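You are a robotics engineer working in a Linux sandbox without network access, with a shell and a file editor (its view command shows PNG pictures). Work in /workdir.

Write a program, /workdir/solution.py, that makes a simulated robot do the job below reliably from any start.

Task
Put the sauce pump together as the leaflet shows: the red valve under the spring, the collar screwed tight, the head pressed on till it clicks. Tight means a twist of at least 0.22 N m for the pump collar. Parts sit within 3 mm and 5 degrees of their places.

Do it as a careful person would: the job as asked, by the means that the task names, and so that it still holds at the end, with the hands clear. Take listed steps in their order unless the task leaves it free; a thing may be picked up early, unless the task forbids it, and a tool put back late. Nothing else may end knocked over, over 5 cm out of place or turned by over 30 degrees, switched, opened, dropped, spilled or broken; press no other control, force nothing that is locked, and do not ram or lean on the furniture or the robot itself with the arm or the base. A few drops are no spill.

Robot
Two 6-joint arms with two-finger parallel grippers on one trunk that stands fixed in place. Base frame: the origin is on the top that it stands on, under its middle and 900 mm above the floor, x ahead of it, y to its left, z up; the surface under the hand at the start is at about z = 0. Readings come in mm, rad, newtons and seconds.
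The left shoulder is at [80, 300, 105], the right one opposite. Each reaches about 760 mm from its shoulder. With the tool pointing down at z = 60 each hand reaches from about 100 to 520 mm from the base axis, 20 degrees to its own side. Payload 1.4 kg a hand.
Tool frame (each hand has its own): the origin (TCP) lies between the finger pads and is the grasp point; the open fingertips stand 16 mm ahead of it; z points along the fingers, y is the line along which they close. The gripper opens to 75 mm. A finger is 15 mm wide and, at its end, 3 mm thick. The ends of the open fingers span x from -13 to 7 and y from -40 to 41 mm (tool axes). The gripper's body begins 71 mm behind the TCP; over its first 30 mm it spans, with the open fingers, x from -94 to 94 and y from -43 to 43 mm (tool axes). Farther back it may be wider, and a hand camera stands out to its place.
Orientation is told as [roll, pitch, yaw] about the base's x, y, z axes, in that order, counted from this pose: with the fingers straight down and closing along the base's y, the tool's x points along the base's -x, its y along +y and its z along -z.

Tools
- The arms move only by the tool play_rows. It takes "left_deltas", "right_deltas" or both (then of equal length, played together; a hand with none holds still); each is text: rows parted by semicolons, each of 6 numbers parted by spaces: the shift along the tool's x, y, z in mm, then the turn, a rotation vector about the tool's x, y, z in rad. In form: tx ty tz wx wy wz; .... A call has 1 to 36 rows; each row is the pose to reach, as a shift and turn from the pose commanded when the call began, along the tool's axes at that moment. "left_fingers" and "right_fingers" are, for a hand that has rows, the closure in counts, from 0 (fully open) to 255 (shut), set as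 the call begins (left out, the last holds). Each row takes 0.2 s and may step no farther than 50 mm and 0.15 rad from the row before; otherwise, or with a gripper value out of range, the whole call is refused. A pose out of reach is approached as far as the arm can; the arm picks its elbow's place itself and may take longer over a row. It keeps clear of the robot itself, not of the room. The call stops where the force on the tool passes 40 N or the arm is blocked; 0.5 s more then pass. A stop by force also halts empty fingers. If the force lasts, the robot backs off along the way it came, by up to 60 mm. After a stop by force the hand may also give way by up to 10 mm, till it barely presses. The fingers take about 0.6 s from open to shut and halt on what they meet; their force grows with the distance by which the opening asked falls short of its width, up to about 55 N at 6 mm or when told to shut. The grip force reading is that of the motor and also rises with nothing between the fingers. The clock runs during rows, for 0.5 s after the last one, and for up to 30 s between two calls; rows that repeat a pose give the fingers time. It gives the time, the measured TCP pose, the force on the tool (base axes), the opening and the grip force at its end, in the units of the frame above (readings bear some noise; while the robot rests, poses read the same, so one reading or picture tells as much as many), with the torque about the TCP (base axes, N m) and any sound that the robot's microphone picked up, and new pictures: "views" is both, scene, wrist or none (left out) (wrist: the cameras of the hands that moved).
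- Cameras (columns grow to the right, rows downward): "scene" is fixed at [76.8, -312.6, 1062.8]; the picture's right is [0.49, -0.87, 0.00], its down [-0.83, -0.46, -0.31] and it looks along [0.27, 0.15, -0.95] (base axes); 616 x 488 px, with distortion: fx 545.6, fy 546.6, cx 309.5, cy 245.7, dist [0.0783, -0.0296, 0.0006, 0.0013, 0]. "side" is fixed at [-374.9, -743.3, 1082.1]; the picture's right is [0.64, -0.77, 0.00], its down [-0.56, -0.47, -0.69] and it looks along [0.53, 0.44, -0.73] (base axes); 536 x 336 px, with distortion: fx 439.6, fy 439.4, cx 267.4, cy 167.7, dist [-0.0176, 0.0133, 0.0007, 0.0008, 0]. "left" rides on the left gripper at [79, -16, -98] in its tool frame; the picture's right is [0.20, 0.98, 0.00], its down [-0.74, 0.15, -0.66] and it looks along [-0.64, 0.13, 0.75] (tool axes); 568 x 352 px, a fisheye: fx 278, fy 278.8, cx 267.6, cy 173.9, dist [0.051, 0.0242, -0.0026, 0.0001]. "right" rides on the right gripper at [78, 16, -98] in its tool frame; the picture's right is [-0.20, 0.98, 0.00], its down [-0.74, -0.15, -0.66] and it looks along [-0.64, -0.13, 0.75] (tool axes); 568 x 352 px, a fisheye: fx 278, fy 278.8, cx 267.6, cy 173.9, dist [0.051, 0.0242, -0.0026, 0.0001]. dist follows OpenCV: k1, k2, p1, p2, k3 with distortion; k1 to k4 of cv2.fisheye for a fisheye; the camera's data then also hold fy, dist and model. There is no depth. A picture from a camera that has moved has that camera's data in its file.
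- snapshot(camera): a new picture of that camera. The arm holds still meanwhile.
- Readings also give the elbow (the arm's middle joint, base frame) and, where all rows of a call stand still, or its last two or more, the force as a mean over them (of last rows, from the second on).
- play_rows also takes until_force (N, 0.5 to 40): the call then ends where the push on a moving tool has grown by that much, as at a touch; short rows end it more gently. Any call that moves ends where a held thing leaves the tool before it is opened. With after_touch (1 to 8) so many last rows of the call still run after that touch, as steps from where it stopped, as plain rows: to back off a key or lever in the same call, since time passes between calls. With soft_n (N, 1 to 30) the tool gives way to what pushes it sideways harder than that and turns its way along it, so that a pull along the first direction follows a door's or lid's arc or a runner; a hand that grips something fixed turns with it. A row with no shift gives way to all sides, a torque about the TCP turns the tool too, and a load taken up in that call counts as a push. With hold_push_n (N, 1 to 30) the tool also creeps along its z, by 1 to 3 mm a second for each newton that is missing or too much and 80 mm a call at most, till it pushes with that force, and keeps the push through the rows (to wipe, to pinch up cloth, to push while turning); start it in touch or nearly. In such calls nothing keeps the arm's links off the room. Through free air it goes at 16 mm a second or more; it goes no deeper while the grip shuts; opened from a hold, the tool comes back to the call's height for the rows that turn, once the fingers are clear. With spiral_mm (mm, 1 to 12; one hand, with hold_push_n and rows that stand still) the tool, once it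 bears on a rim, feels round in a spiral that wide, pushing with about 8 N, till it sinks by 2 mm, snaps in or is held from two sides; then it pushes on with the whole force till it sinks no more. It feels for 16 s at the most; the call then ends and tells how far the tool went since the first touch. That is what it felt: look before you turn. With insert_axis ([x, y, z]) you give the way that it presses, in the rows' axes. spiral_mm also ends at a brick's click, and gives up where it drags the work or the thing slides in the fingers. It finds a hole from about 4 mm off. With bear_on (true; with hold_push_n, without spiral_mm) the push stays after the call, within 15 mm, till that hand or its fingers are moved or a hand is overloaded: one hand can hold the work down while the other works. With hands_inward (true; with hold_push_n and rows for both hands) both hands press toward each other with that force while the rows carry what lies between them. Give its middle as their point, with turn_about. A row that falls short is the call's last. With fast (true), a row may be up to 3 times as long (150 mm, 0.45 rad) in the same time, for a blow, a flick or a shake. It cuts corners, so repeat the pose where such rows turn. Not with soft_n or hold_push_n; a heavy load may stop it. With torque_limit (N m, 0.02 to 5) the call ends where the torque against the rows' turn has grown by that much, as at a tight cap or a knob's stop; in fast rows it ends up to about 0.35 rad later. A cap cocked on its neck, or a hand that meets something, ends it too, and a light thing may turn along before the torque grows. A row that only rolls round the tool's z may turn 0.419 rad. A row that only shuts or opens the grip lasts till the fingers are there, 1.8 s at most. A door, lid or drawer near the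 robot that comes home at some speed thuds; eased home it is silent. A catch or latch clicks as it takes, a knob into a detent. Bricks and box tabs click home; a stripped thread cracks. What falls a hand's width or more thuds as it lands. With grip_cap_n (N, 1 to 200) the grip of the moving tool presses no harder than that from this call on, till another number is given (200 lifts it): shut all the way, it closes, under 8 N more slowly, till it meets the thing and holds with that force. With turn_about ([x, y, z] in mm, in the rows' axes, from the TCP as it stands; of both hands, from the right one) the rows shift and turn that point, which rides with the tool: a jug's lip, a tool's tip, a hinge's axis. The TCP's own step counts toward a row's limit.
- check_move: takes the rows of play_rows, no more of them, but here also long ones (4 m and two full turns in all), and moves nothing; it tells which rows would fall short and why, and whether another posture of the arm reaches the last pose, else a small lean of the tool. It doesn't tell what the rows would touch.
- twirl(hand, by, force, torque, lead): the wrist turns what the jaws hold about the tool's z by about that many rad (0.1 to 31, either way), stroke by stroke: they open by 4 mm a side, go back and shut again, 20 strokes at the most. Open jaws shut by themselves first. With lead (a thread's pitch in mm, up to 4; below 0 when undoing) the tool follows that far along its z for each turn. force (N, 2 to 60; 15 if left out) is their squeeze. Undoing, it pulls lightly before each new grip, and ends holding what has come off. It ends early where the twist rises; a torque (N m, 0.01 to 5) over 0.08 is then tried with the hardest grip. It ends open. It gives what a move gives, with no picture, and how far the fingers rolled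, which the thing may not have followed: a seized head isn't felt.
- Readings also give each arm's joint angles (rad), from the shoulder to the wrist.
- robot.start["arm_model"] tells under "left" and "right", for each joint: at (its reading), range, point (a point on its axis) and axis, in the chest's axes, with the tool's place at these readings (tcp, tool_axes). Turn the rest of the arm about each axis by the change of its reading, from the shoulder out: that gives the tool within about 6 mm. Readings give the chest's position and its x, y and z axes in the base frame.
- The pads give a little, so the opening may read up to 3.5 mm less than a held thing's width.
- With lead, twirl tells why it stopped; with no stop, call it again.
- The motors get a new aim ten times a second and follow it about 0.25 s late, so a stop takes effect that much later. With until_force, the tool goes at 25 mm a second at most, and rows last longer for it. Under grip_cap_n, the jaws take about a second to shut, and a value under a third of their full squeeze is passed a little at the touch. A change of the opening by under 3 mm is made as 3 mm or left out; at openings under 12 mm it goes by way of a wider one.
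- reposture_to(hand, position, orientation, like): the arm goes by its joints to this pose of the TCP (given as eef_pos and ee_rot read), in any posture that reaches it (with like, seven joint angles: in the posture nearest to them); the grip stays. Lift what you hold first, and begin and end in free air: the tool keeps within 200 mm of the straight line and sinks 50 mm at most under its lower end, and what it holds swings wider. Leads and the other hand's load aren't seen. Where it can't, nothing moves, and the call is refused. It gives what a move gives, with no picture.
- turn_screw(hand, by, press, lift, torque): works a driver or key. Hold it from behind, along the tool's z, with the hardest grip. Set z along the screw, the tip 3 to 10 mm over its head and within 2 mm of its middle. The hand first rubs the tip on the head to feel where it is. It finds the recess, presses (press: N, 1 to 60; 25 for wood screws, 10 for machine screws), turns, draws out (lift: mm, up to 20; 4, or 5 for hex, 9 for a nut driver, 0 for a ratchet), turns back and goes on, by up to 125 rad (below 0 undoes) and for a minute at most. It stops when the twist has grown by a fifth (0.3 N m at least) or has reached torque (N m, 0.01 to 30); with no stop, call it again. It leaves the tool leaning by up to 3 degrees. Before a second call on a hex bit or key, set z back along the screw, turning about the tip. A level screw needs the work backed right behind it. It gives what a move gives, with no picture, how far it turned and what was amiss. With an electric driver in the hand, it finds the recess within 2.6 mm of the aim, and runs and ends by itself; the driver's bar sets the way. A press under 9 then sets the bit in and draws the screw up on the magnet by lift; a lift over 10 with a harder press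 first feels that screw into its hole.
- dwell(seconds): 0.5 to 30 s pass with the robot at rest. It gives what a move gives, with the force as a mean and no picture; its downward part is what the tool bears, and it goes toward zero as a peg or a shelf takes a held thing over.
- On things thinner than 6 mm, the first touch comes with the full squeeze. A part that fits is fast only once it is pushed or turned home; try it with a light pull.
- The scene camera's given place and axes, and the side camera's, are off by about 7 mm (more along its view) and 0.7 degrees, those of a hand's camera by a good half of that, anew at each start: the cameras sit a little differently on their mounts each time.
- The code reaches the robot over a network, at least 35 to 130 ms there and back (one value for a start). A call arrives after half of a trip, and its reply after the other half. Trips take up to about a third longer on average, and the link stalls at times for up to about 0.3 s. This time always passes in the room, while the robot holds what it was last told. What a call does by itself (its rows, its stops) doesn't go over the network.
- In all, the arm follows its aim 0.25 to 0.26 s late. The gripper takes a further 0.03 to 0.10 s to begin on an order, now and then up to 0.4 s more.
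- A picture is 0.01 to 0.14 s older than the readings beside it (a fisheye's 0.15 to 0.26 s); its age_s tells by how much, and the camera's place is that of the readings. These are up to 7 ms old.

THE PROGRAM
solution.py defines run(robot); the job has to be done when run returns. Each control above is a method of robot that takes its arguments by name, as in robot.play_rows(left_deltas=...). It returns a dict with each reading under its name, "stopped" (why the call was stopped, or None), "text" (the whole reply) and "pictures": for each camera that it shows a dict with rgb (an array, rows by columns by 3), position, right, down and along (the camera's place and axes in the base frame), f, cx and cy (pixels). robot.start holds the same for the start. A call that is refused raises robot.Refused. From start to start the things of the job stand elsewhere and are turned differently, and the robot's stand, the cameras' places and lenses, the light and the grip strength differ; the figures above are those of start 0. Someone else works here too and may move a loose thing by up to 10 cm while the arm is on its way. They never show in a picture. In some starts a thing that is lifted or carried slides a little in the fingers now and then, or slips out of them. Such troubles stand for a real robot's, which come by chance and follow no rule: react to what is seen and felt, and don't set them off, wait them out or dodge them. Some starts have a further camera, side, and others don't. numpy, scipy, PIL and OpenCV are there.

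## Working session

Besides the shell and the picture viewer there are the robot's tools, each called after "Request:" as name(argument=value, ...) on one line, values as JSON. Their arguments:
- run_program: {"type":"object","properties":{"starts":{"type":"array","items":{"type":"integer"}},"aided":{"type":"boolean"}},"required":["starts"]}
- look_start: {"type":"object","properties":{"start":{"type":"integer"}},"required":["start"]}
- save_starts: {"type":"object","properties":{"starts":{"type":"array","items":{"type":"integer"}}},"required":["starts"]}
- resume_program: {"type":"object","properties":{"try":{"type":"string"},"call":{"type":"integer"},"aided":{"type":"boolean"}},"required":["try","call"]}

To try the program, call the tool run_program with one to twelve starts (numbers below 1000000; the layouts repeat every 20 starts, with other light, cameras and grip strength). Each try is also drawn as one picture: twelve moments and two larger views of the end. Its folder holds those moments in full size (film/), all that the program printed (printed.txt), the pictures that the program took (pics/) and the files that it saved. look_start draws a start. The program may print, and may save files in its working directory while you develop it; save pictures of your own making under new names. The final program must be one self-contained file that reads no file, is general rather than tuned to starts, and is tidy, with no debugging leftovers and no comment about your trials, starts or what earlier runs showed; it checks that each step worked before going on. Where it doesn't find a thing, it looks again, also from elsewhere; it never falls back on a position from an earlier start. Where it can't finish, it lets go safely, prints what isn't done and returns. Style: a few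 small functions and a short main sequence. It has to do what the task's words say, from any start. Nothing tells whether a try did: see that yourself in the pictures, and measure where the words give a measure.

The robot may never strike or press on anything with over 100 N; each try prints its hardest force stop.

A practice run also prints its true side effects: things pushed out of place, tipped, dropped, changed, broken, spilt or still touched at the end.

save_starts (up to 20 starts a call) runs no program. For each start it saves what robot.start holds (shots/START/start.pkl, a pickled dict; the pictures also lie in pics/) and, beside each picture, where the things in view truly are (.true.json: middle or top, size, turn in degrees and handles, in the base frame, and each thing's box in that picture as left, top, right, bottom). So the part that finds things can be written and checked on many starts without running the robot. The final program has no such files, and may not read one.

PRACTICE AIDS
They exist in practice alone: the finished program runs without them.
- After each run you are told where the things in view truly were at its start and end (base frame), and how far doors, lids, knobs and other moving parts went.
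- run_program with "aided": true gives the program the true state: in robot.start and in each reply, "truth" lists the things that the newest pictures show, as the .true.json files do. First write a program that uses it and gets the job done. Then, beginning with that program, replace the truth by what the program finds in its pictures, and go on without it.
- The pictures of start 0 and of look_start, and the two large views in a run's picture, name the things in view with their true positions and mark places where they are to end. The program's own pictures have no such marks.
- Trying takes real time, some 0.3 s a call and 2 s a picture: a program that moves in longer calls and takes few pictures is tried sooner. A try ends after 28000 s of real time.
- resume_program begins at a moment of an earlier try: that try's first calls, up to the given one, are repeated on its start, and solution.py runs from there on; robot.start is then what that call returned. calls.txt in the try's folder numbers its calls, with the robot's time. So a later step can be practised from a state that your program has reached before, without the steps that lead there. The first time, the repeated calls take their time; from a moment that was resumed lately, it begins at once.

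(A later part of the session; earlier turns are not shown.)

```bash
cd /workdir && cat src/g_work.py src/h_main.py
```

```text
# ---------------------------------------------------------------- handling parts

def plan_carry(bench, part):
    """The first carry of the best way to the pump, and whether it ends there or at a stop on the board."""
    @cache
    def stops():
        spots = free_spots(part, bench.board, things)
        return [np.concatenate(column) for column in
                zip(*(stop for spot in spots for stop in stops_at(spot, arms, part, bench.board, grasps, things)))]

    def takings(some):
        sunk = shift(np.clip(place(resting(part, part.pose, bench.board) - part.pose), -6, 0))
        return np.array([ease_at_rest(arms, sunk @ start, some, things) for start in starts])

    arms, grasps, starts = bench.arms, grasps_of(part), same_poses(part, part.pose)
    things = [giving_way(thing, part) if thing.name == "behind" else thing for thing in bench.things(part, pump=2)]
    if np.max(takings(grasps) + grasps.merits) < GRAZING / 2:
        grasps = max((grasps_of(part, heading, more) for heading in (0, -5, 5) for more in (0, -3, 3)),
                     key=lambda some: np.max(takings(some) + some.merits))
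    taking, step = takings(grasps), len(SPINS) // part.turns
    at_pump = ease_at_pump(arms, part, bench.crock.pose, grasps, bench.things(part))
    plain = (tilt(grasps.tools) > 120 * DEG) & ((part.name == "barrel") | ~steep(arms[0], grasps))
    for anyhow, count in ((False, 0), (False, 1), (True, 0), (False, 2), (True, 1), (True, 2)):
        ends = bench.crock.pose @ SPINS[::step]
        putting = spun(np.where(plain | anyhow, at_pump, -np.inf))[::step]
        for _ in range(count):
            ends, leaving, retaking = stops()
            putting = leaving + (retaking + putting.max(0) + grasps.merits).max((1, 2, 3), keepdims=True)
        carry = best_carry(arms, grasps, starts, taking, ends, putting)
        if carry.score > GRAZING / 2 + min(0, np.max(taking + grasps.merits)):
            break
    if not np.isfinite(carry.score):
        raise Trouble(f"the {part.name} lies where no hand can take it")
    return carry, count == 0


def approach(bench, arm, tool, thing, covers, point):
    """Brings the open hand near a tool pose; returns the move by which its own camera corrects a point of a thing."""
    bench.park(bench.rig.other(arm))
    bench.travel(arm, arm.model.solve(tool @ shift(-BACK_OFF * Z)))
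    pose, score = glimpse(bench.look(arm.name), thing, point, covers + [bench.board])
    move = place(pose @ shift(point)) - place(thing.pose @ shift(point))
    if score < 0.15 or norm(move) > 9:
        raise Trouble(f"the {thing.name} is not where it was")
    return shift(move)


def close_on(arm, tool, width):
    arm.slide(tool @ shift(-14 * Z), opening=min(75, width + SPARE))
    if arm.settle(tool, PINCH, 6) > 6:
        raise Trouble("something is in the fingers' way")
    arm.grip(0)
    if not -5 < arm.opening() - width < 3:
        raise Trouble("the fingers did not close on the part as they should")


def take(bench, part, carry):
    arm = carry.arm
    start = approach(bench, arm, carry.start @ carry.tool, part.at(carry.start), bench.covers(part),
                     place(carry.tool @ shift(PINCH))) @ carry.start
    close_on(arm, start @ carry.tool, carry.width)
    hold = inv(arm.pose()) @ start
    arm.load, arm.source, arm.hold = part, start, shift(-Y * place(hold @ carry.tool @ shift(PINCH))[1]) @ hold


def let_go(arm):
    arm.load = None
    arm.grip(min(75, arm.opening() + SPARE))
    arm.slide(arm.pose() @ shift(-BACK_OFF * Z))


def set_down(bench, arm, pose):
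    tool = pose @ inv(arm.hold)
    if norm(to_row(inv(tool) @ arm.pose()) / [50, 50, 50, 0.1, 0.1, 0.1]) > 1:
        bench.travel(arm, arm.model.solve(shift(LIFT * Z) @ tool))
    arm.settle(shift(12 * Z) @ tool, PINCH)
    arm.lower(shift(-6 * Z) @ tool, PINCH, 5)
    let_go(arm)


def stand_firm(bench, crock):
    """Sets the crock on a free part of the board if it hangs over the rim or is cramped; tells whether it is left as it stands."""
    things, grasps = bench.things(crock), wall_grasps()
    goal = firm_place(crock, bench.board, things) if tilt(crock.pose) > 4 * DEG or cramped(crock.pose) else None
    if goal is None:
        return True
    taking, putting = (ease_at_rest(bench.arms, pose, grasps, things) for pose in (crock.pose, goal))
    carry = best_carry(bench.arms, grasps, [crock.pose], [taking], [goal], putting[None])
    if carry.score < GRAZING / 2:
        return True
    take(bench, crock, carry)
    for pose in (crock.pose, goal):
        carry.arm.slide(shift(LIFT * Z) @ pose @ inv(carry.arm.hold), 6)
    set_down(bench, carry.arm, goal)
    bench.find_again(crock)
    bench.find_label()
    return False


def watch(bench, arm, height, then=()):
    """Sets the other arm's camera on the pump, along the line on which this arm's fingers close; it leaves room for these joints."""
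    target, other, side = place(bench.crock.pose @ shift(height * Z)), bench.rig.other(arm), arm.pose()[:3, 1]
    side = side * np.sign(side @ (place(other.model.links(other.joints())[0]) - target))
    if not bench.take_post(other, target, 22 if height > 150 else 37 if height == BARREL_TOP else 30, NEAR, side, then):
        raise Trouble("the other hand cannot watch the pump")


def both_views(bench, arm):
    return [bench.look(arm.name), bench.look(bench.rig.other(arm).name)]


def landmark(bench, target):
    """A part of the pump together with the fitted ones that show where it is; with its freedoms and the other things."""
    names = {"barrel": ["lid"], "plunger": ["collar", "first ring", "second ring"]}.get(target.name, [])
    others = [bench.parts[name] for name in names if bench.parts[name] in bench.fitted]
    sway, spin = ((0.8 if others else 2.5), 0) if target.name == "plunger" else (0.4, 1.5)
    loose = freedoms((2.5, 2.5, 0.3 if target.name == "crock" else 1.5), (sway, sway, spin), (NECK_TOP - target.seat) * Z)
    return Thing(target.name, joined(target, *others), target.pose), loose, bench.covers(target, *others)


def sight_on_pump(bench, arm, part, loose, pivot, target, height):
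    """With both hands' cameras: how a part lies at the pump and how well that fits. The pump's pose is brought up to
    date by the target, as this arm has it."""
    marks, marks_loose, covers = landmark(bench, target)
    views, held, tries = both_views(bench, arm), part is arm.load, []
    for wide in (1, 3):
        spin = 0.1 if held and part.name == "head" and wide == 1 else 1  # the spout's direction hardly shows from here
        tries.append(fit_pair(views, [part, marks], [wide * loose * [1, 1, 1, 1, 1, spin], marks_loose], [pivot, height * Z],
                              [cover for cover in covers if cover is not part], wide, riding=not held))
        if min(score for _, score in tries[0]) > 0.3:
            break
    (pose, score), (seen, sure) = max(tries, key=lambda fits: fits[0][1] * fits[1][1] * (1.25 if fits is tries[0] else 1))
    if sure < 0.08 or target is bench.crock and norm(place(seen - target.pose)) > 9:
        raise Trouble(f"the {target.name} is not where it was")
    neck, turned = shift((NECK_TOP - target.seat) * Z), turn(Z, yaw(inv(target.pose) @ seen))
    bench.move_pump(shift(place((seen - target.pose) @ neck)) @ target.pose @ turned @ inv(target.pose))
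    target.pose = seen if target.name == "plunger" else target.pose
    return pose if held else target.pose @ inv(seen) @ pose, score


def sight(bench, arm, gate, entered=False):
    """Brings the poses of the held part and of the pump up to date."""
    part, pivot = arm.load, place(inv(arm.hold) @ shift(PINCH))[2] * Z
    turns = (7, 7, 7) if part.name == "head" else (2, 2, 2) if part.name == "lid" else (0.8, 2, 0.8)
    loose = freedoms((1.5, 0.4, 1.5), turns, pivot, arm.hold[:3, :3])
    pose, score = sight_on_pump(bench, arm, part, loose, pivot, bench.parts[gate.target], gate.other)
    if score > 0.2:
        part.pose, arm.hold = pose, inv(arm.pose()) @ pose
    elif not entered:
        raise Trouble(f"the {part.name} is not in the fingers as it should be")


def offset(bench, part, gate):
    """Where the part's rim is, seen from the rim that it has to pass, in the crock's axes."""
    return place(part.pose @ shift(gate.own * Z) - bench.parts[gate.target].pose @ shift(gate.other * Z)) @ bench.crock.pose[:3, :3]


def tool_at(bench, arm, gate, spin, away):
    """The tool's pose that holds the part upright, with its rim this far from the gate's."""
    at_gate = shift(place(bench.parts[gate.target].pose @ shift(gate.other * Z) - bench.crock.pose)) @ bench.crock.pose
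    return at_gate @ shift(away - gate.own * Z) @ spin @ inv(arm.hold)


def line_up(bench, arm, gate, spin, away):
    """Brings the held part just over a gate."""
    for within in (0.9, 1.2, 1.5, 1.5):
        goal, point = tool_at(bench, arm, gate, spin, away), place(arm.hold @ shift(gate.own * Z))
        if norm(to_row(inv(arm.pose()) @ goal) / [8, 8, 8, 0.025, 0.025, 0.025]) > 1:
            arm.slide(goal)
        arm.arrive(point, place(goal @ shift(point)))
        sight(bench, arm, gate)
        if norm((offset(bench, arm.load, gate) - away) * [1, 1, 0.25]) < within and tilt(inv(bench.crock.pose) @ arm.load.pose) < 2.5 * DEG:
            break


def enter(bench, arm, gate, spin, away, force):
    """Lowers the held part through a gate, feeling about if it meets the rim; tells whether it is through."""
    def lower(push):
        goal = tool_at(bench, arm, gate, spin, offset(bench, part, gate) * [1, 1, 0] - gate.depth * Z)
        return gate.depth - arm.lower(goal, point, push, 4.5)

    def is_in(felt):
        sight(bench, arm, gate, entered=True)
        seen = offset(bench, part, gate)
        return bench.rig.snaps > snaps or min(felt, -seen[2]) > gate.inside and norm(seen[:2]) < (5 if part.peg else 9)

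    part, point, snaps = arm.load, place(arm.hold @ shift(gate.own * Z)), bench.rig.snaps
    arm.arrive(point, place(tool_at(bench, arm, gate, spin, away) @ shift(point)), HOVER + gate.narrows + 2)
    sunk = lower(force)
    for radius in gate.feel:
        if sunk < gate.inside + 0.6 and bench.rig.snaps == snaps:
            arm.wiggle(point, radius)
            sunk = lower(force)
    return is_in(sunk) or norm(offset(bench, part, gate)[:2]) < gate.catch and is_in(lower(part.force))


def insert(bench, arm, spin):
    """Leads the held part through its gates, lifting it and looking again whenever it stays on a rim."""
    part = arm.load
    watch(bench, arm, part.mouth, way_in(arm, part, bench.crock.pose @ spin, inv(arm.hold)))
    sight(bench, arm, part.gates[0])
    for gate in part.gates:
        for attempt in range(8):
            away = np.sqrt(max(attempt - 1, 0)) * turn(Z, 2.4 * attempt)[:3, 0] / 2 + (HOVER + gate.blocked * (attempt == 0)) * Z
            turned = spin @ turn(Z, DEG * np.sign(attempt) * (-1) ** attempt * (part.name == "lid"))
            line_up(bench, arm, gate, turned, away)
            if enter(bench, arm, gate, turned, away, gate.force + attempt // 2 * 2 * (gate.catch > 0)):
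                break
            arm.slide(shift((HOVER + 6 - offset(bench, part, gate)[2]) * bench.rig.up) @ arm.pose())
        else:
            raise Trouble(f"the {part.name} does not go in")


def straighten(bench, arm, spin):
    """Sets the held head square on the stem, which leaves it some play."""
    part, gate = arm.load, arm.load.gates[0]
    for _ in range(4):
        sight(bench, arm, gate, entered=True)
        if norm(to_row(inv(bench.crock.pose @ spin) @ part.pose)[3:]) < 1.5 * DEG:
            break
        arm.settle(tool_at(bench, arm, gate, spin, offset(bench, part, gate) * Z), place(arm.hold))


def push_down(bench, arm, spin):
    """Takes the held part down the pump as far as the fingers can, leaves it there and looks how it sits."""
    part, low = arm.load, lowest_hold(arm.load, inv(arm.hold))
    beyond, force = 12 if low == part.seat else 4, 7 if part.name == "head" and bench.rig.snaps else part.force
    play = [1.5, 1.5, 0] if part.peg else [9, 9, 0]
    goal = np.clip(place(inv(bench.crock.pose) @ part.pose), np.negative(play), play) + (low - beyond) * Z
    for last in (False, False, True):
        left = arm.lower(bench.crock.pose @ shift(goal) @ spin @ inv(arm.hold), place(arm.hold), force)
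        if left < beyond + 5 or last or not part.peg:
            break
        arm.wiggle(place(arm.hold), 2.5, force / 2)
    if part.peg and norm(place(inv(bench.crock.pose) @ part.pose)[:2]) > 9:
        raise Trouble(f"the {part.name} has gone astray")
    if part.name == "head":
        watch(bench, arm, part.mouth, in_reach(arm, arm.pose() @ shift(-BACK_OFF * Z)))
        straighten(bench, arm, spin)
    let_go(arm)
    if part.name in SUNK:
        part.pose = bench.crock.pose @ shift(bench.height(part) * Z)
    else:
        inspect(bench, arm, part)


def inspect(bench, arm, part):
    """Finds how a part sits on the pump: where it was let go, or where it may have slid to."""
    target = bench.parts[part.gates[-1].target]
    watch(bench, arm, (part.seat + part.grips[0][0] + min(part.mouth, BARREL_TOP)) / 2)
    left_at, spin, fits = max(bench.height(part), part.seat), turn(Z, yaw(inv(bench.crock.pose) @ part.pose)), []
    loose = freedoms((0.7, 0.7, 4), (part.sway, part.sway, part.sway * (part.turns < 24)), part.middle)
    for height in [left_at] + [part.slides_to] * (0 < part.slides_to < left_at - 6):
        part.pose, top = bench.crock.pose @ spin @ shift(height * Z), min(part.mouth - height, part.length)
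        fits.append(sight_on_pump(bench, arm, part, loose, top * Z, target, part.gates[-1].other))
    part.pose, score = best_first(fits)[0]
    if score < 0.15:
        raise Trouble(f"the {part.name} is not to be seen on the pump")
    if part.name == "head":
        find_spout(bench, part)


def find_spout(bench, head):
    """Finds from above, by the lid's edges, where the spout points."""
    lid, collar, views = bench.parts["lid"], bench.parts["collar"], bench.look_round(place(head.pose), 70)
    if len(views) == 2:
        things = [head, Thing("lid", joined(lid, collar), lid.pose)]
        looses = [freedoms((1.5, 1.5, 1), (0.7, 0.7, 6)), freedoms((3, 3, 2), (0.5, 0.5, 2))]
        (pose, score), (seen, sure) = fit_pair(views, things, looses, [15 * Z, 10 * Z], bench.covers(head, lid, collar), riding=True)
        if min(score, sure) > 0.2:
            head.pose = head.pose @ turn(Z, yaw(inv(seen) @ pose) - yaw(inv(lid.pose) @ head.pose))


def bring(bench, part):
    """Puts a loose part on the pump, or else lays it where that can be done from."""
    carry, to_pump = plan_carry(bench, part)
    take(bench, part, carry)
    carry.arm.slide(shift(LIFT * Z) @ carry.arm.pose(), 8)
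    if to_pump:
        spin = inv(bench.crock.pose) @ carry.end
        bench.travel(carry.arm, carry.arm.model.solve(carry.end @ shift(arrival(part) * Z) @ inv(carry.arm.hold)))
        insert(bench, carry.arm, spin)
        push_down(bench, carry.arm, spin)
    else:
        set_down(bench, carry.arm, carry.end)
        bench.find_again(part)


def push_again(bench, part):
    """Takes a new hold of a part that is on the pump but not home."""
    sleeves = [bench.parts[name] for name in ("barrel", "collar") if part.name == "lid" and bench.parts[name] in bench.fitted]
    grasps, things, crock = grasps_of(part), bench.things(part, *sleeves), bench.crock.pose
    start = part.pose if part.turns < 24 else crock @ shift(bench.height(part) * Z)
    end = crock @ turn(Z, yaw(inv(crock) @ start) - wrap(yaw(inv(crock) @ start), 2 * np.pi / part.turns))
    carry = best_carry(bench.arms, grasps, [start], [ease_at_rest(bench.arms, start, grasps, things)],
                       [end], ease_at_pump(bench.arms, part, end, grasps, things)[None])
    if not np.isfinite(carry.score):
        raise Trouble(f"no hand can push the {part.name} home")
    take(bench, part, carry)
    if part.name == "lid":
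        carry.arm.slide(shift(8 * bench.rig.up) @ carry.arm.pose())
        insert(bench, carry.arm, inv(crock) @ end)
    elif part.name == "head":
        carry.arm.slide(shift(place(part.pose - end)) @ end @ inv(carry.arm.hold))
    push_down(bench, carry.arm, inv(crock) @ end)


def press(bench, barrel):
    """Presses the barrel home, with the fingertips on its rim."""
    lid, clear, low = bench.parts["lid"], bench.height(barrel) + barrel.length + 20, BARREL_TOP - 6
    options = axis_grasps(bench.arms, bench.crock.pose, (15, 22, 30, 40, 50), (clear + 6, low + 12), 30, bench.things(barrel))
    arm, tools, scores = max(options, key=lambda option: option[2].max())
    if not np.isfinite(scores.max()):
        raise Trouble("no hand can press on the barrel")
    tool, up = tools[scores.argmax()], bench.rig.up
    bench.move_pump(approach(bench, arm, tool, lid, bench.covers(lid), 20 * Z))
    aim = shift(place(bench.crock.pose - tool @ shift(FINGERTIP))) @ tool
    arm.slide(shift(clear * up) @ aim, opening=24)
    arm.settle(shift((clear - 8) * up) @ aim, FINGERTIP)
    left = arm.lower(shift(low * up) @ aim, FINGERTIP, barrel.force)
    arm.slide(shift(15 * Z) @ arm.pose())
    arm.slide(arm.pose() @ shift(-35 * Z), opening=75)
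    if left < 2.5:
        barrel.pose = None
        raise Trouble("there is no barrel in the lid")
    barrel.pose = bench.crock.pose @ shift((low + left - 2 - barrel.length) * Z)
    inspect(bench, arm, barrel)


def turn_stroke(arm, path):
    """Turns what the fingers hold along these joints, at last in small steps; tells whether it took a firm twist."""
    path = path + arm.aim - path[0]
    stopped = arm.play([*path[1:], path[-1]], torque_limit=0.3)["stopped"]
    for _ in range(10 if stopped else 0):
        at = norm(path - arm.aim, axis=1).argmin()
        if arm.reading("torque") @ arm.rig.up > TIGHT or at == len(path) - 1:
            break
        arm.play([arm.aim + (path[at + 1] - path[at]) / 2] * 2, trust=0)
    tight = arm.reading("torque") @ arm.rig.up > TIGHT
    arm.play([arm.joints()] * 2)
    return tight


def screw_tight(bench, collar):
    """Turns the collar stroke by stroke, with the hand leaning past the stem, until it takes a firm twist."""
    def sweep(option):
        runs = np.tile(option[2], 2) > GRAZING / 2
        lengths = [np.argmin(np.append(runs[start:start + 25], False)) for start in range(72)]
        start = max(range(72), key=lambda start: (lengths[start], np.tile(option[2], 2)[start:start + lengths[start]].sum()))
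        return option[0], option[1][np.arange(start, start + lengths[start])[::-1] % 72]

    options = axis_grasps(bench.arms, bench.crock.pose, (15, 22, 30), [127], 58, bench.things(collar))
    arm, tools = max(map(sweep, options), key=lambda option: len(option[1]))
    if len(tools) < 6:
        raise Trouble("no hand has room to turn the collar")
    tools = approach(bench, arm, tools[len(tools) // 2], collar, bench.covers(collar), collar.middle) @ tools
    path = arm.model.solve(tools)
    arm.slide(tools[len(tools) // 2], opening=58)
    for _ in range(int(1700 / (5 * len(tools) - 5))):
        arm.play(path[norm(path - arm.joints(), axis=1).argmin()::-1])
        arm.settle(tools[0], PINCH)
        arm.grip(0)
        arm.slide(shift(-1.5 * bench.rig.up) @ arm.pose(), trust=0)
        tight = turn_stroke(arm, path)
        arm.grip(58)
        if tight:
            arm.slide(arm.pose() @ shift(-BACK_OFF * Z), opening=75)
            collar.pose = bench.crock.pose @ shift((collar.seat + 1) * Z)
            return arm
    raise Trouble("the collar does not come tight")


def is_home(bench, part):
    local = inv(bench.crock.pose) @ part.pose
    level = abs(local[2, 2]) > np.cos(part.lean * DEG)
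    return -5 < bench.height(part) - part.seat < part.spare and level and (part.name != "head" or bench.rig.snaps and abs(yaw(local)) < 2.5 * DEG)


def free_hands(bench):
    """Leaves what a hand holds on the pump if it is there, or else where it came from."""
    for arm in bench.arms:
        arm.ease_off()
        if arm.load and not bench.on_pump(arm.load) and arm.load not in bench.fitted:
            if arm.load.gates and norm(place(arm.load.pose - bench.crock.pose)[:2]) < 60:
                arm.slide(shift(np.clip(arrival(arm.load) - bench.height(arm.load), 0, LIFT) * Z) @ arm.pose())
            bench.park(bench.rig.other(arm))
            set_down(bench, arm, arm.source)
        elif arm.load or arm.opening() < 70:
            let_go(arm)


def advance(bench, part):
    """Does what is next needed to get a part into its place; tells whether it is there now."""
    tight = part.name != "collar"
    if not bench.on_pump(part):
        bring(bench, part)
    elif part.name == "barrel":
        press(bench, part)
    elif part.name == "collar" and bench.height(part) < part.free:
        inspect(bench, screw_tight(bench, part), part)
        tight = True
    elif not is_home(bench, part):
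        push_again(bench, part)
    if not (bench.on_pump(part) and is_home(bench, part) and tight):
        return False
    bench.fitted.append(part)
    bench.seat(bench.fitted[:-1] if part.name in SUNK else bench.fitted)
    return True


def keep_seated(bench, lid):
    """Sets the lid back if it has left its seat, as it lifts with whatever sticks in it; tells whether it was there."""
    pose, stand = bench.find_lid()
    local = inv(stand) @ pose
    if local[2, 3] + 57 * tilt(local) < lid.seat + 6.8:
        return True
    if bench.parts["collar"] in bench.fitted:
        lid.grips = ((31, 46), (27, 46))
        grasps_of.cache_clear()
    lid.pose, bench.crock.pose = pose, stand
    try:
        push_again(bench, lid)
    finally:
        bench.seat(bench.fitted)
    return False


def persist(bench, step, part):
    """Repeats a step until it tells that the part is in its place, and looks afresh whenever something goes wrong."""
    troubled = False
    for arm in bench.arms:
        arm.mishaps.clear()
    for _ in range(12):
        try:
            if troubled:
                free_hands(bench)
                bench.survey_again(part)
            troubled, bench.errand = False, None
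            if step(bench, part):
                return
        except SETBACKS as trouble:
            print(f"Looking again, as {trouble}.")
            if bench.errand and not troubled:
                bench.errand[0].mishaps.append(bench.errand[1])
            troubled = True
    raise Trouble(f"the {part.name} would not go into its place")


def mount(bench, part):
    persist(bench, advance, part)
    if part.name in ("plunger", "head"):
        persist(bench, keep_seated, bench.parts["lid"])
    print(f"The {part.name} is in its place.")
# ---------------------------------------------------------------- the job

def stand_clear(bench):
    """Lets go of whatever is held and takes the hands away, as far as that can be done."""
    for step in (lambda: free_hands(bench), *(lambda arm=arm: bench.park(arm) for arm in bench.arms)):
        try:
            step()
        except SETBACKS as trouble:
            print(f"The hands may not be clear, as {trouble}.")


def run(robot):
    cv2.setNumThreads(0)
    bench = Bench(robot)
    steps = list(bench.parts.values())[1:]
    try:
        bench.calibrate()
        persist(bench, Bench.survey, bench.crock)
        persist(bench, stand_firm, bench.crock)
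        for part in steps:
            mount(bench, part)
        print("The pump is together.")
    except SETBACKS as trouble:
        print(f"Stopping, as {trouble}. Not done: {', '.join(part.name for part in steps if part not in bench.fitted)}.")
    stand_clear(bench)
```

```bash
cd /workdir && cat src/b_shapes.py; cat t_l.py; cat old/stress.py; cat ed.py; cat build.py; cat lg.sh
```

```text
# ---------------------------------------------------------------- shapes

class Solid:
    """The convex hull of some corners, with points spread along its edges."""

    def __init__(self, corners, colour=None):
        self.corners, self.colour = np.array(corners, float), colour
        self.centre = self.corners.mean(0)
        self.radius = norm(self.corners - self.centre, axis=1).max()
        hull = ConvexHull(self.corners)
        self.planes, normals, samples = np.unique(hull.equations.round(5), axis=0), hull.equations[:, :3], []
        for face, k in zip(*np.nonzero(hull.neighbors > np.arange(len(normals))[:, None])):
            other = hull.neighbors[face, k]
            if normals[face] @ normals[other] < 0.9999:
                a, b = self.corners[np.delete(hull.simplices[face], k)]
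                count = int(norm(b - a) / max(3, self.radius / 12)) + 1
                samples += [(a + (i + 0.5) / count * (b - a), (b - a) / count, normals[face], normals[other])
                            for i in range(count)]
        self.points, self.along, *self.faces = np.moveaxis(np.array(samples), 1, 0)

    @cached_property
    def skin(self):
        """Points spread over the surface."""
        spacing, triangles = np.clip(self.radius / 9, 4, 14), self.corners[ConvexHull(self.corners).simplices]
        shares = np.array([(a, b, 24 - a - b) for a in range(25) for b in range(25 - a)]) / 24
        points = np.vstack([self.corners, *(shares @ triangles)])
        return points[np.unique(np.round(points / spacing), axis=0, return_index=True)[1]]

    def moved(self, pose):
        return Solid(apply(pose, self.corners), self.colour)

    def distance(self, points, within):
        """Negative inside; from outside a lower bound, which is a close one within that distance."""
        distance = norm(points - self.centre, axis=-1) - self.radius
        near = distance < within
        distance[near] = (points[near] @ self.planes[:, :3].T + self.planes[:, 3]).max(-1)
        return distance

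    def hides(self, eye, points, depth=1.0):
        """Whether the line from the eye to each point, drawn out by depth, passes through the solid."""
        lines, middle = points - eye, self.centre - eye
        hidden = (lines @ middle) ** 2 > (lines ** 2).sum(-1) * (middle @ middle - self.radius ** 2)
        if hidden.any():
            slope = lines[hidden] @ self.planes[:, :3].T + 1e-12
            meet = -(eye @ self.planes[:, :3].T + self.planes[:, 3] + 0.05) / slope
            enter, leave = np.where(slope < 0, meet, 0).max(-1), np.where(slope > 0, meet, depth).min(-1)
            hidden[hidden] = np.maximum(enter, 0) < np.minimum(leave, depth)
        return hidden


def slab(width, depth, corner, low, high, colour=None):
    """An upright block with rounded corners."""
    angles = (np.arange(32) + 0.5) * np.pi / 16
    round_ = np.c_[np.cos(angles), np.sin(angles)]
    rim = np.sign(round_) * [width / 2 - corner, depth / 2 - corner] + 1.002 * corner * round_
    return Solid([(*point, z) for point in rim for z in (low, high)], colour)


def disc(width, low, high, colour=None):
    return slab(width, width, width / 2, low, high, colour)


def lathe(colour, *profile):
    """A round solid from pairs of width and height."""
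    return Solid(np.vstack([disc(width, z, z + 1).corners[::2] for width, z in profile]), colour)


def hole(width, height):
    return disc(width, height - 0.05, height + 0.05, "hole")


def box(x, y, z, colour=None):
    return Solid(list(itertools.product(x, y, z)), colour)


@dataclass(eq=False)
class Thing:
    name: str
    solids: list
    pose: np.ndarray = None
    berth: float = 1.0  # how wide a berth it is given, compared with other things

    def outline(self, eye):
        """Where each coloured solid ends as seen from the eye: its colour and, in the thing's frame, the points,
        the outward directions and the steps along the edge."""
        eye = place(inv(self.pose) @ shift(eye))
        for solid in (solid for solid in self.solids if solid.colour):
            facing = [((eye - solid.points) * normals).sum(1) > 0 for normals in solid.faces]
            rim = np.nonzero(facing[0] != facing[1])[0]
            for other in (other for other in self.solids if other is not solid):
                rim = rim[~other.hides(eye, solid.points[rim], 9 if other.colour == solid.colour else 1)]
            yield solid.colour, solid.points[rim], sum(solid.faces)[rim], solid.along[rim]

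    def hides(self, eye, points):
        eye, points = place(inv(self.pose) @ shift(eye)), apply(inv(self.pose), points)
        return np.any([solid.hides(eye, points) for solid in self.solids], axis=0)

    def distance(self, points, within=30.0):
        local = apply(inv(self.pose), points)
        return np.min([solid.distance(local, within) for solid in self.solids], axis=0)

    def at(self, pose):
        return replace(self, pose=pose)


def clearance(movers, obstacles, enough=12.0):
    """The narrowest gap, counted in berths, for each pose in the movers' stacks of poses."""
    gaps = np.full(len(movers[0].pose), enough)
    pieces = [(mover, solid) for mover in movers for solid in mover.solids]
    centres = np.array([place(mover.pose @ shift(solid.centre)) for mover, solid in pieces])
    for obstacle in obstacles:
        for (mover, solid), distance in zip(pieces, obstacle.distance(centres)):
            berth, attached = obstacle.berth * mover.berth, mover.name == "shoulder" and obstacle.name in ("feet", "unknown")
            near = np.flatnonzero((distance - solid.radius < gaps * berth) & (gaps > -5) & (not attached))
            for some in (near[begin:begin + 30] for begin in range(0, len(near), 30)):
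                gap = obstacle.distance(apply(mover.pose[some], solid.skin), enough * berth).min(-1) / berth
                gaps[some] = np.minimum(gaps[some], gap)
    return gaps


FINGER = np.array([(5.94, 0, 14.53), (5.94, 2.6, 14.53), (-6.11, 0, 14.53), (-6.11, 2.6, 14.53), (-18.63, 0, 0.53),
                   (-18.63, 4, 0.53), (6.57, 6.93, -12.85), (7.23, 16.75, -38), (7.3, 0, -57), (7.3, 16.75, -57),
                   (-66, 0, -57), (-66, 9, -57)])
FINGERS = [Solid(FINGER), Solid(FINGER * [1, -1, 1])]
PALM = box((-99, 26), (-47, 47), (-101, -52))
BODY = [disc(62, -135, -80).moved(shift(-44 * X)),
        box((-20, 70), (-22, 22), (-112, -88)), box((58, 98), (-36, 36), (-122, -80)),
        box((-80, -8), (-42, 42), (-200, -130))]
LINKS = [box((-48, 48), (-50, 50), (150, 305)), box((-95, -22), (-38, 38), (-30, 245)), box((-38, 38), (-42, 42), (-35, 100))]
SHOULDER = box((-50, 50), (-42, 42), (10, 150))


def hand(tool, opening):
    fingers = [Thing("finger", [finger], tool @ shift(sign * opening / 2 * Y)) for finger, sign in zip(FINGERS, (1, -1))]
    return fingers + [Thing("palm", [PALM], tool), Thing("body", BODY, tool)]


def hands(view):
    """What of the grippers can get in a picture's way."""
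    pieces = [(name, piece) for name in SIDES for piece in hand(*view.hands[name])]
    return [piece for name, piece in pieces if (name, piece.name) != (view.camera, "body")]


def limbs(arm, joints, opening):
    """The hand and the arm's links, as things."""
    frames = arm.model.links(joints)
    return [*hand(frames[-1], opening), *(Thing("link", [link], frame) for link, frame in zip(LINKS, frames)),
            Thing("shoulder", [SHOULDER], frames[0], 0.3)]


BOARD_TOP, BOARD_COLOUR = 12.0, np.array([100, 130, 161])
SOCKETS = [disc(width, 0, height).moved(shift([x, y, BOARD_TOP]))
           for x, y, width, height in ((75, -125, 30, 8), (75, 125, 38, 16), (75, -200, 10, 14))]
BOARD = [slab(260, 620, 14, 0, BOARD_TOP, "blue"), *SOCKETS]
PLUNGER_SOCKET = np.array([75, -125, BOARD_TOP])
BEHIND = [Solid([(x, y, z) for x, z in ((190, 0), (360, 270), (420, 270), (420, 0)) for y in (0, 490)]),  # the leaflet
          box((175, 260), (-150, -45), (0, 28)), box((224, 400), (-165, -25), (0, 102)),  # the printer
          box((97, 400), (-545, -345), (0, 58)), box((240, 400), (-620, -245), (0, 230)),  # the sealer
          box((15, 130), (325, 550), (0, 105)), box((110, 400), (440, 800), (0, 330))]  # jars and the grinder


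def fixtures(board):
    """What stands fast: the top, the board with its sockets, the robot's feet, and room for what is behind the board."""
    feet = [disc(width, 0, height).moved(shift([x, y, 0]))
            for x, y, width, height in ((0, 0, 110, 600), (60, 300, 110, 150), (60, -300, 110, 150))]
    return [Thing("top", [box((-300, 900), (-900, 900), (-50, -1.5))], np.eye(4), 0.3),
            Thing("board", [slab(266, 626, 14, 0, BOARD_TOP - 1)], board.pose, 0.3), Thing("behind", BEHIND, board.pose, 0.7),
            Thing("sockets", SOCKETS, board.pose), Thing("feet", feet, np.eye(4))]


def giving_way(thing, part):
    """The thing with each of its solids moved back by as little as it takes to be clear of the part."""
    points = apply(inv(thing.pose) @ part.pose, part.solids[0].skin)
    moves = [far * way for far in range(0, 60, 3) for way in (X, Y, -Y)]
    return replace(thing, solids=[next((solid.moved(shift(move)) for move in moves if solid.distance(points - move, 30).min() > 8), solid)
                                  for solid in thing.solids])


@dataclass
class Gate:
    """Where a rim of a part has to pass a rim of one that is in place."""
    target: str
    own: float  # the two rims' heights in their parts' frames
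    other: float
    depth: float  # how far the part is led in
    inside: float  # how far it has to go to be surely past the rim
    force: float = 7.0  # the push that this may take
    feel: tuple = (3.5, 5)  # how widely to feel about for the opening
    catch: float = 0.0  # how far off the middle it may be for a harder push to be of use
    blocked: float = 0.0  # how far the part that went in before may still stick out there
    narrows: float = 0.0  # how much lower the way is narrowest


@dataclass(eq=False)
class Part(Thing):
    """A part of the pump; its frame lies in the middle of its underside. Heights on the pump count from the
    crock's underside, and the crock's label and the head's spout point along x."""
    grips: tuple = ()  # where it can be held: height and width, best first
    turns: int = 24  # in how many positions about its axis it is the same
    gates: tuple = ()  # the narrow places that it has to pass
    mouth: float = 0.0  # its height when just clear of the pump
    free: float = 0.0  # the height from which it can be let go
    seat: float = 0.0  # its height when home
    slides_to: float = 0.0  # the height to which it sinks by its own weight, if it does
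    spare: float = 2.0  # how much higher it may be left
    sway: float = 1.5  # by about how many degrees it can lean there
    lean: float = 4.0  # by how many degrees it may be left leaning
    force: float = 8.0  # the hardest push that it is given
    reversible: bool = False
    peg: bool = False  # it goes into a hole that the fingers cannot follow it into
    last: np.ndarray = None  # where it was before it was lost sight of

    @property
    def middle(self):
        return self.solids[0].centre * Z

    @property
    def length(self):
        return max(solid.corners[:, 2].max() for solid in self.solids)


NECK_TOP, BARREL_TOP = 120.0, 130.0
SUNK = ("valve", "spring")  # these are only set into the barrel; the plunger takes them home


@cache
def joined(first, *others):
    """The solids of these parts as they sit on the pump, in the first one's frame."""
    return first.solids + [solid.moved(shift((part.seat - first.seat) * Z)) for part in others for solid in part.solids]


def pump_parts():
    """The parts in the leaflet's order."""
    spout = disc(7.3, 15, 59, "brown").moved(shift(15.3 * Z) @ turn(Y, 90 * DEG))
    nozzle = disc(7, 0, 9, "brown").moved(shift([58, 0, 15.3]) @ turn(Y, 142 * DEG))
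    ring = dict(solids=[disc(24, 0, 12, "yellow"), hole(13, 0), hole(13, 12)], grips=((11, 24), (13, 24), (6, 24)),
                gates=(Gate("plunger", 0, 95, 20, 15, narrows=10),), mouth=197, free=178, spare=3, lean=6, reversible=True)
    parts = [
        Part("crock", [slab(110, 110, 8, 1, 99, "cream"), slab(111.5, 111.5, 8, 0, 100, "pale"),
                       slab(100, 100, 6, 100, 100.1, "hole")], turns=1),
        Part("lid", [slab(114, 114, 10, 9, 11, "white"), slab(113, 113, 10, 6, 9), slab(98, 98, 8, 0, 6),
                     disc(35.5, 11, 26, "steel"), hole(28, 26.5)],
             grips=((23, 36), (25, 36)), turns=4, gates=(Gate("crock", 0, 100, 6, 3),),
             mouth=100, free=94, seat=94, spare=3.3, lean=1.9),
        Part("barrel", [lathe("white", (24, 0), (28, 2), (28, 86)), disc(35, 86, 96, "white"), hole(22.4, 96)],
             grips=((95, 35), (68, 28), (50, 28), (32, 28), (14, 28)), gates=(Gate("lid", 0, 26, 14, 3, 9, (2.5,), 2.2),),
             mouth=120, free=103, seat=34, sway=0.4, force=24, peg=True),
        Part("valve", [lathe("red", (17, 0), (20.5, 1.7), (20.5, 14.3), (17, 16))], grips=((17, 21), (15, 21), (8, 21)),
             gates=(Gate("barrel", 0, 96, 7, 1.5, 13, (), 2.2),),
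             mouth=130, free=126, seat=40, spare=90, force=16, reversible=True, peg=True),
        Part("spring", [disc(20, 0, 46, "coil")], grips=((42, 20), (25, 20)),
             gates=(Gate("barrel", 0, 96, 10, 5.5, 15, (), 1.3, 11),),
             mouth=130, free=100, seat=56, spare=48, force=29, reversible=True, peg=True),
        Part("plunger", [disc(20.5, 0, 17.5, "black"), disc(22, 7, 11.7, "white"),
                         disc(12, 17.5, 85, "steel"), lathe("steel", (7.7, 85), (7.7, 93), (5, 95))],
             grips=((58, 12), (72, 12)), gates=(Gate("barrel", 0, 96, 10, 5, 25, (), 1.3, 14),),
             mouth=130, free=104, seat=102, spare=4, sway=5, lean=12, force=33, peg=True),
        Part("collar", [disc(46, 0, 26, "black"), hole(12.8, 26), hole(36, 0)], grips=((17, 46), (21, 46), (13, 46)),
             gates=(Gate("plunger", 22, 95, 20, 15, narrows=10), Gate("barrel", 0, 96, 8, 4)),
             mouth=197, free=121, seat=108, slides_to=116),
        Part("first ring", **ring, seat=134, slides_to=134),
        Part("second ring", **ring, seat=146, slides_to=146),
        Part("head", [lathe("brown", (33, 0), (34, 0.5), (34, 19.9), (30, 23.3)), spout, nozzle], grips=((14, 34), (18, 34)),
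             turns=1, gates=(Gate("plunger", 0, 95, 9, 4, 15, (2.5, 4), 2.2),),
             mouth=197, free=188, seat=188, spare=3, sway=7, lean=3, force=28)]
    return {part.name: part for part in parts}
# replay a locate dump: python t_l.py 045_start150/l0158_head
from exp import *
def bench_from(f):
    st=pickle.load(open('runs/%s.pkl'%f,'rb'));b=Bench.__new__(Bench);b.parts=pump_parts();b.crock=b.parts['crock'];b.board=Thing('board',BOARD,st['board'])
    for n,p in st['poses'].items(): b.parts[n].pose=p
    b.fitted=[b.parts[n] for n in st['fitted']];b.views=[mkview(d) for d in st['views']];S.spy=type('A',(),dict(truth=st['truth'],last={},n=0));return b,st
def show(b,p,pose,n=8,half=55):
    cov=b.covers(p);V=best_views(b.views,place(pose@shift(p.middle)),cov,n)
    return [overlay(v,[p.at(pose)],centre(p,pose),half,300,cov+[b.board]) for v in V]
if __name__=='__main__':
    b,st=bench_from(sys.argv[1]);name=sys.argv[1].split('_')[-1].replace('ring',' ring');p=b.parts[name];p.pose=None;t0=time.time()
    F=find(b.views,p,b.board,90,b.covers())
    for q,s in F[:3]: print(round(s,2),vs(p,q))
    print(time.time()-t0,tr(p,F[0][0]))
    cv2.imwrite('v/a.jpg',mont(show(b,p,F[0][0]),4))
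import sys;sys.path.insert(0,'/workdir')
from exp import *
def run(robot):
    spy=Spy(robot);trace();S.until=5500;S.most=22
    hook(Bench,'__init__',lambda r,b,*a:setattr(S,'bench',b))
    hook(dev,'stand_clear',before=lambda b:(log('DONE t %.0f'%S.spy.t),verdict(b)))
    hook(dev,'find_near',lambda r,V,p,*a:log('near',p.name,place(r[0]),r[1]))
    hook(dev,'right_way_round',lambda r,V,p,*a:r is p.pose or log('FLIPPED',p.name))
    done=set();ins=dev.inspect
    def inspect(b,arm,p):
        if p.name not in done:
            done.add(p.name)
            if p.slides_to: p.pose=shift(22*Z)@p.pose
            raise Trouble('TEST '+p.name)
        return ins(b,arm,p)
    dev.inspect=inspect
    def pr(*a):
        e=sys.exc_info()[1]
        if e is not None and not isinstance(e,Trouble): oops()
        print(*a)
    dev.print=pr
    try: dev.run(spy)
    except BaseException: oops()
    verdict(S.bench)
def edit(p,*pairs):
    s=open(p).read()
    for a,b in pairs:
        assert a in s,(p,a);s=s.replace(a,b)
    open(p,'w').write(s)
def cut(p,a,b,new):
    s=open(p).read();i=s.index(a);j=s.index(b,i) if b else len(s);open(p,'w').write(s[:i]+new+s[j:])
# joins src/*.py into final.py and checks it for unused names
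import glob,ast,re,sys
t="\n\n\n".join(open(f).read().strip("\n") for f in sorted(glob.glob('/workdir/src/*.py')))+"\n"
open('/workdir/final.py','w').write(t)
tree=ast.parse(t);names=set()
for n in ast.walk(tree):
    if isinstance(n,(ast.FunctionDef,ast.ClassDef)): names.add(n.name)
    if isinstance(n,ast.Name) and isinstance(n.ctx,ast.Store): names.add(n.id)
    if isinstance(n,ast.Attribute) and isinstance(n.ctx,ast.Store): names.add(n.attr)
    if isinstance(n,ast.alias): names.add(n.asname or n.name)
    if isinstance(n,ast.arg): names.add(n.arg)
loads={n.id for n in ast.walk(tree) if isinstance(n,ast.Name) and isinstance(n.ctx,ast.Load)}|{n.attr for n in ast.walk(tree) if isinstance(n,ast.Attribute) and isinstance(n.ctx,ast.Load)}
print('unused',sorted(names-loads));import builtins
print('undefined',sorted({n.id for n in ast.walk(tree) if isinstance(n,ast.Name)}-names-set(dir(builtins))-{h.name for h in ast.walk(tree) if isinstance(h,ast.ExceptHandler)}))
top=[n.name for n in tree.body if isinstance(n,(ast.FunctionDef,ast.ClassDef))];print('twice',{n for n in top if top.count(n)>1})
print(len(t.split('\n')),'lines; longest',max(map(len,t.split('\n'))),sum(len(l)>130 for l in t.split('\n')))
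#!/bin/bash
# lg.sh run from to
awk -v a=$2 -v b=$3 '$1>=a && $1<=b' runs/$1*/log.txt | grep -v "${4:-find \|refit\|shares\|located\|arrive\|twist\|NOT ALL}" | sed 's/  */ /g; s/\. / /g; s/\.\]/]/g; s/\[ /[/g' | cut -c1-170
```

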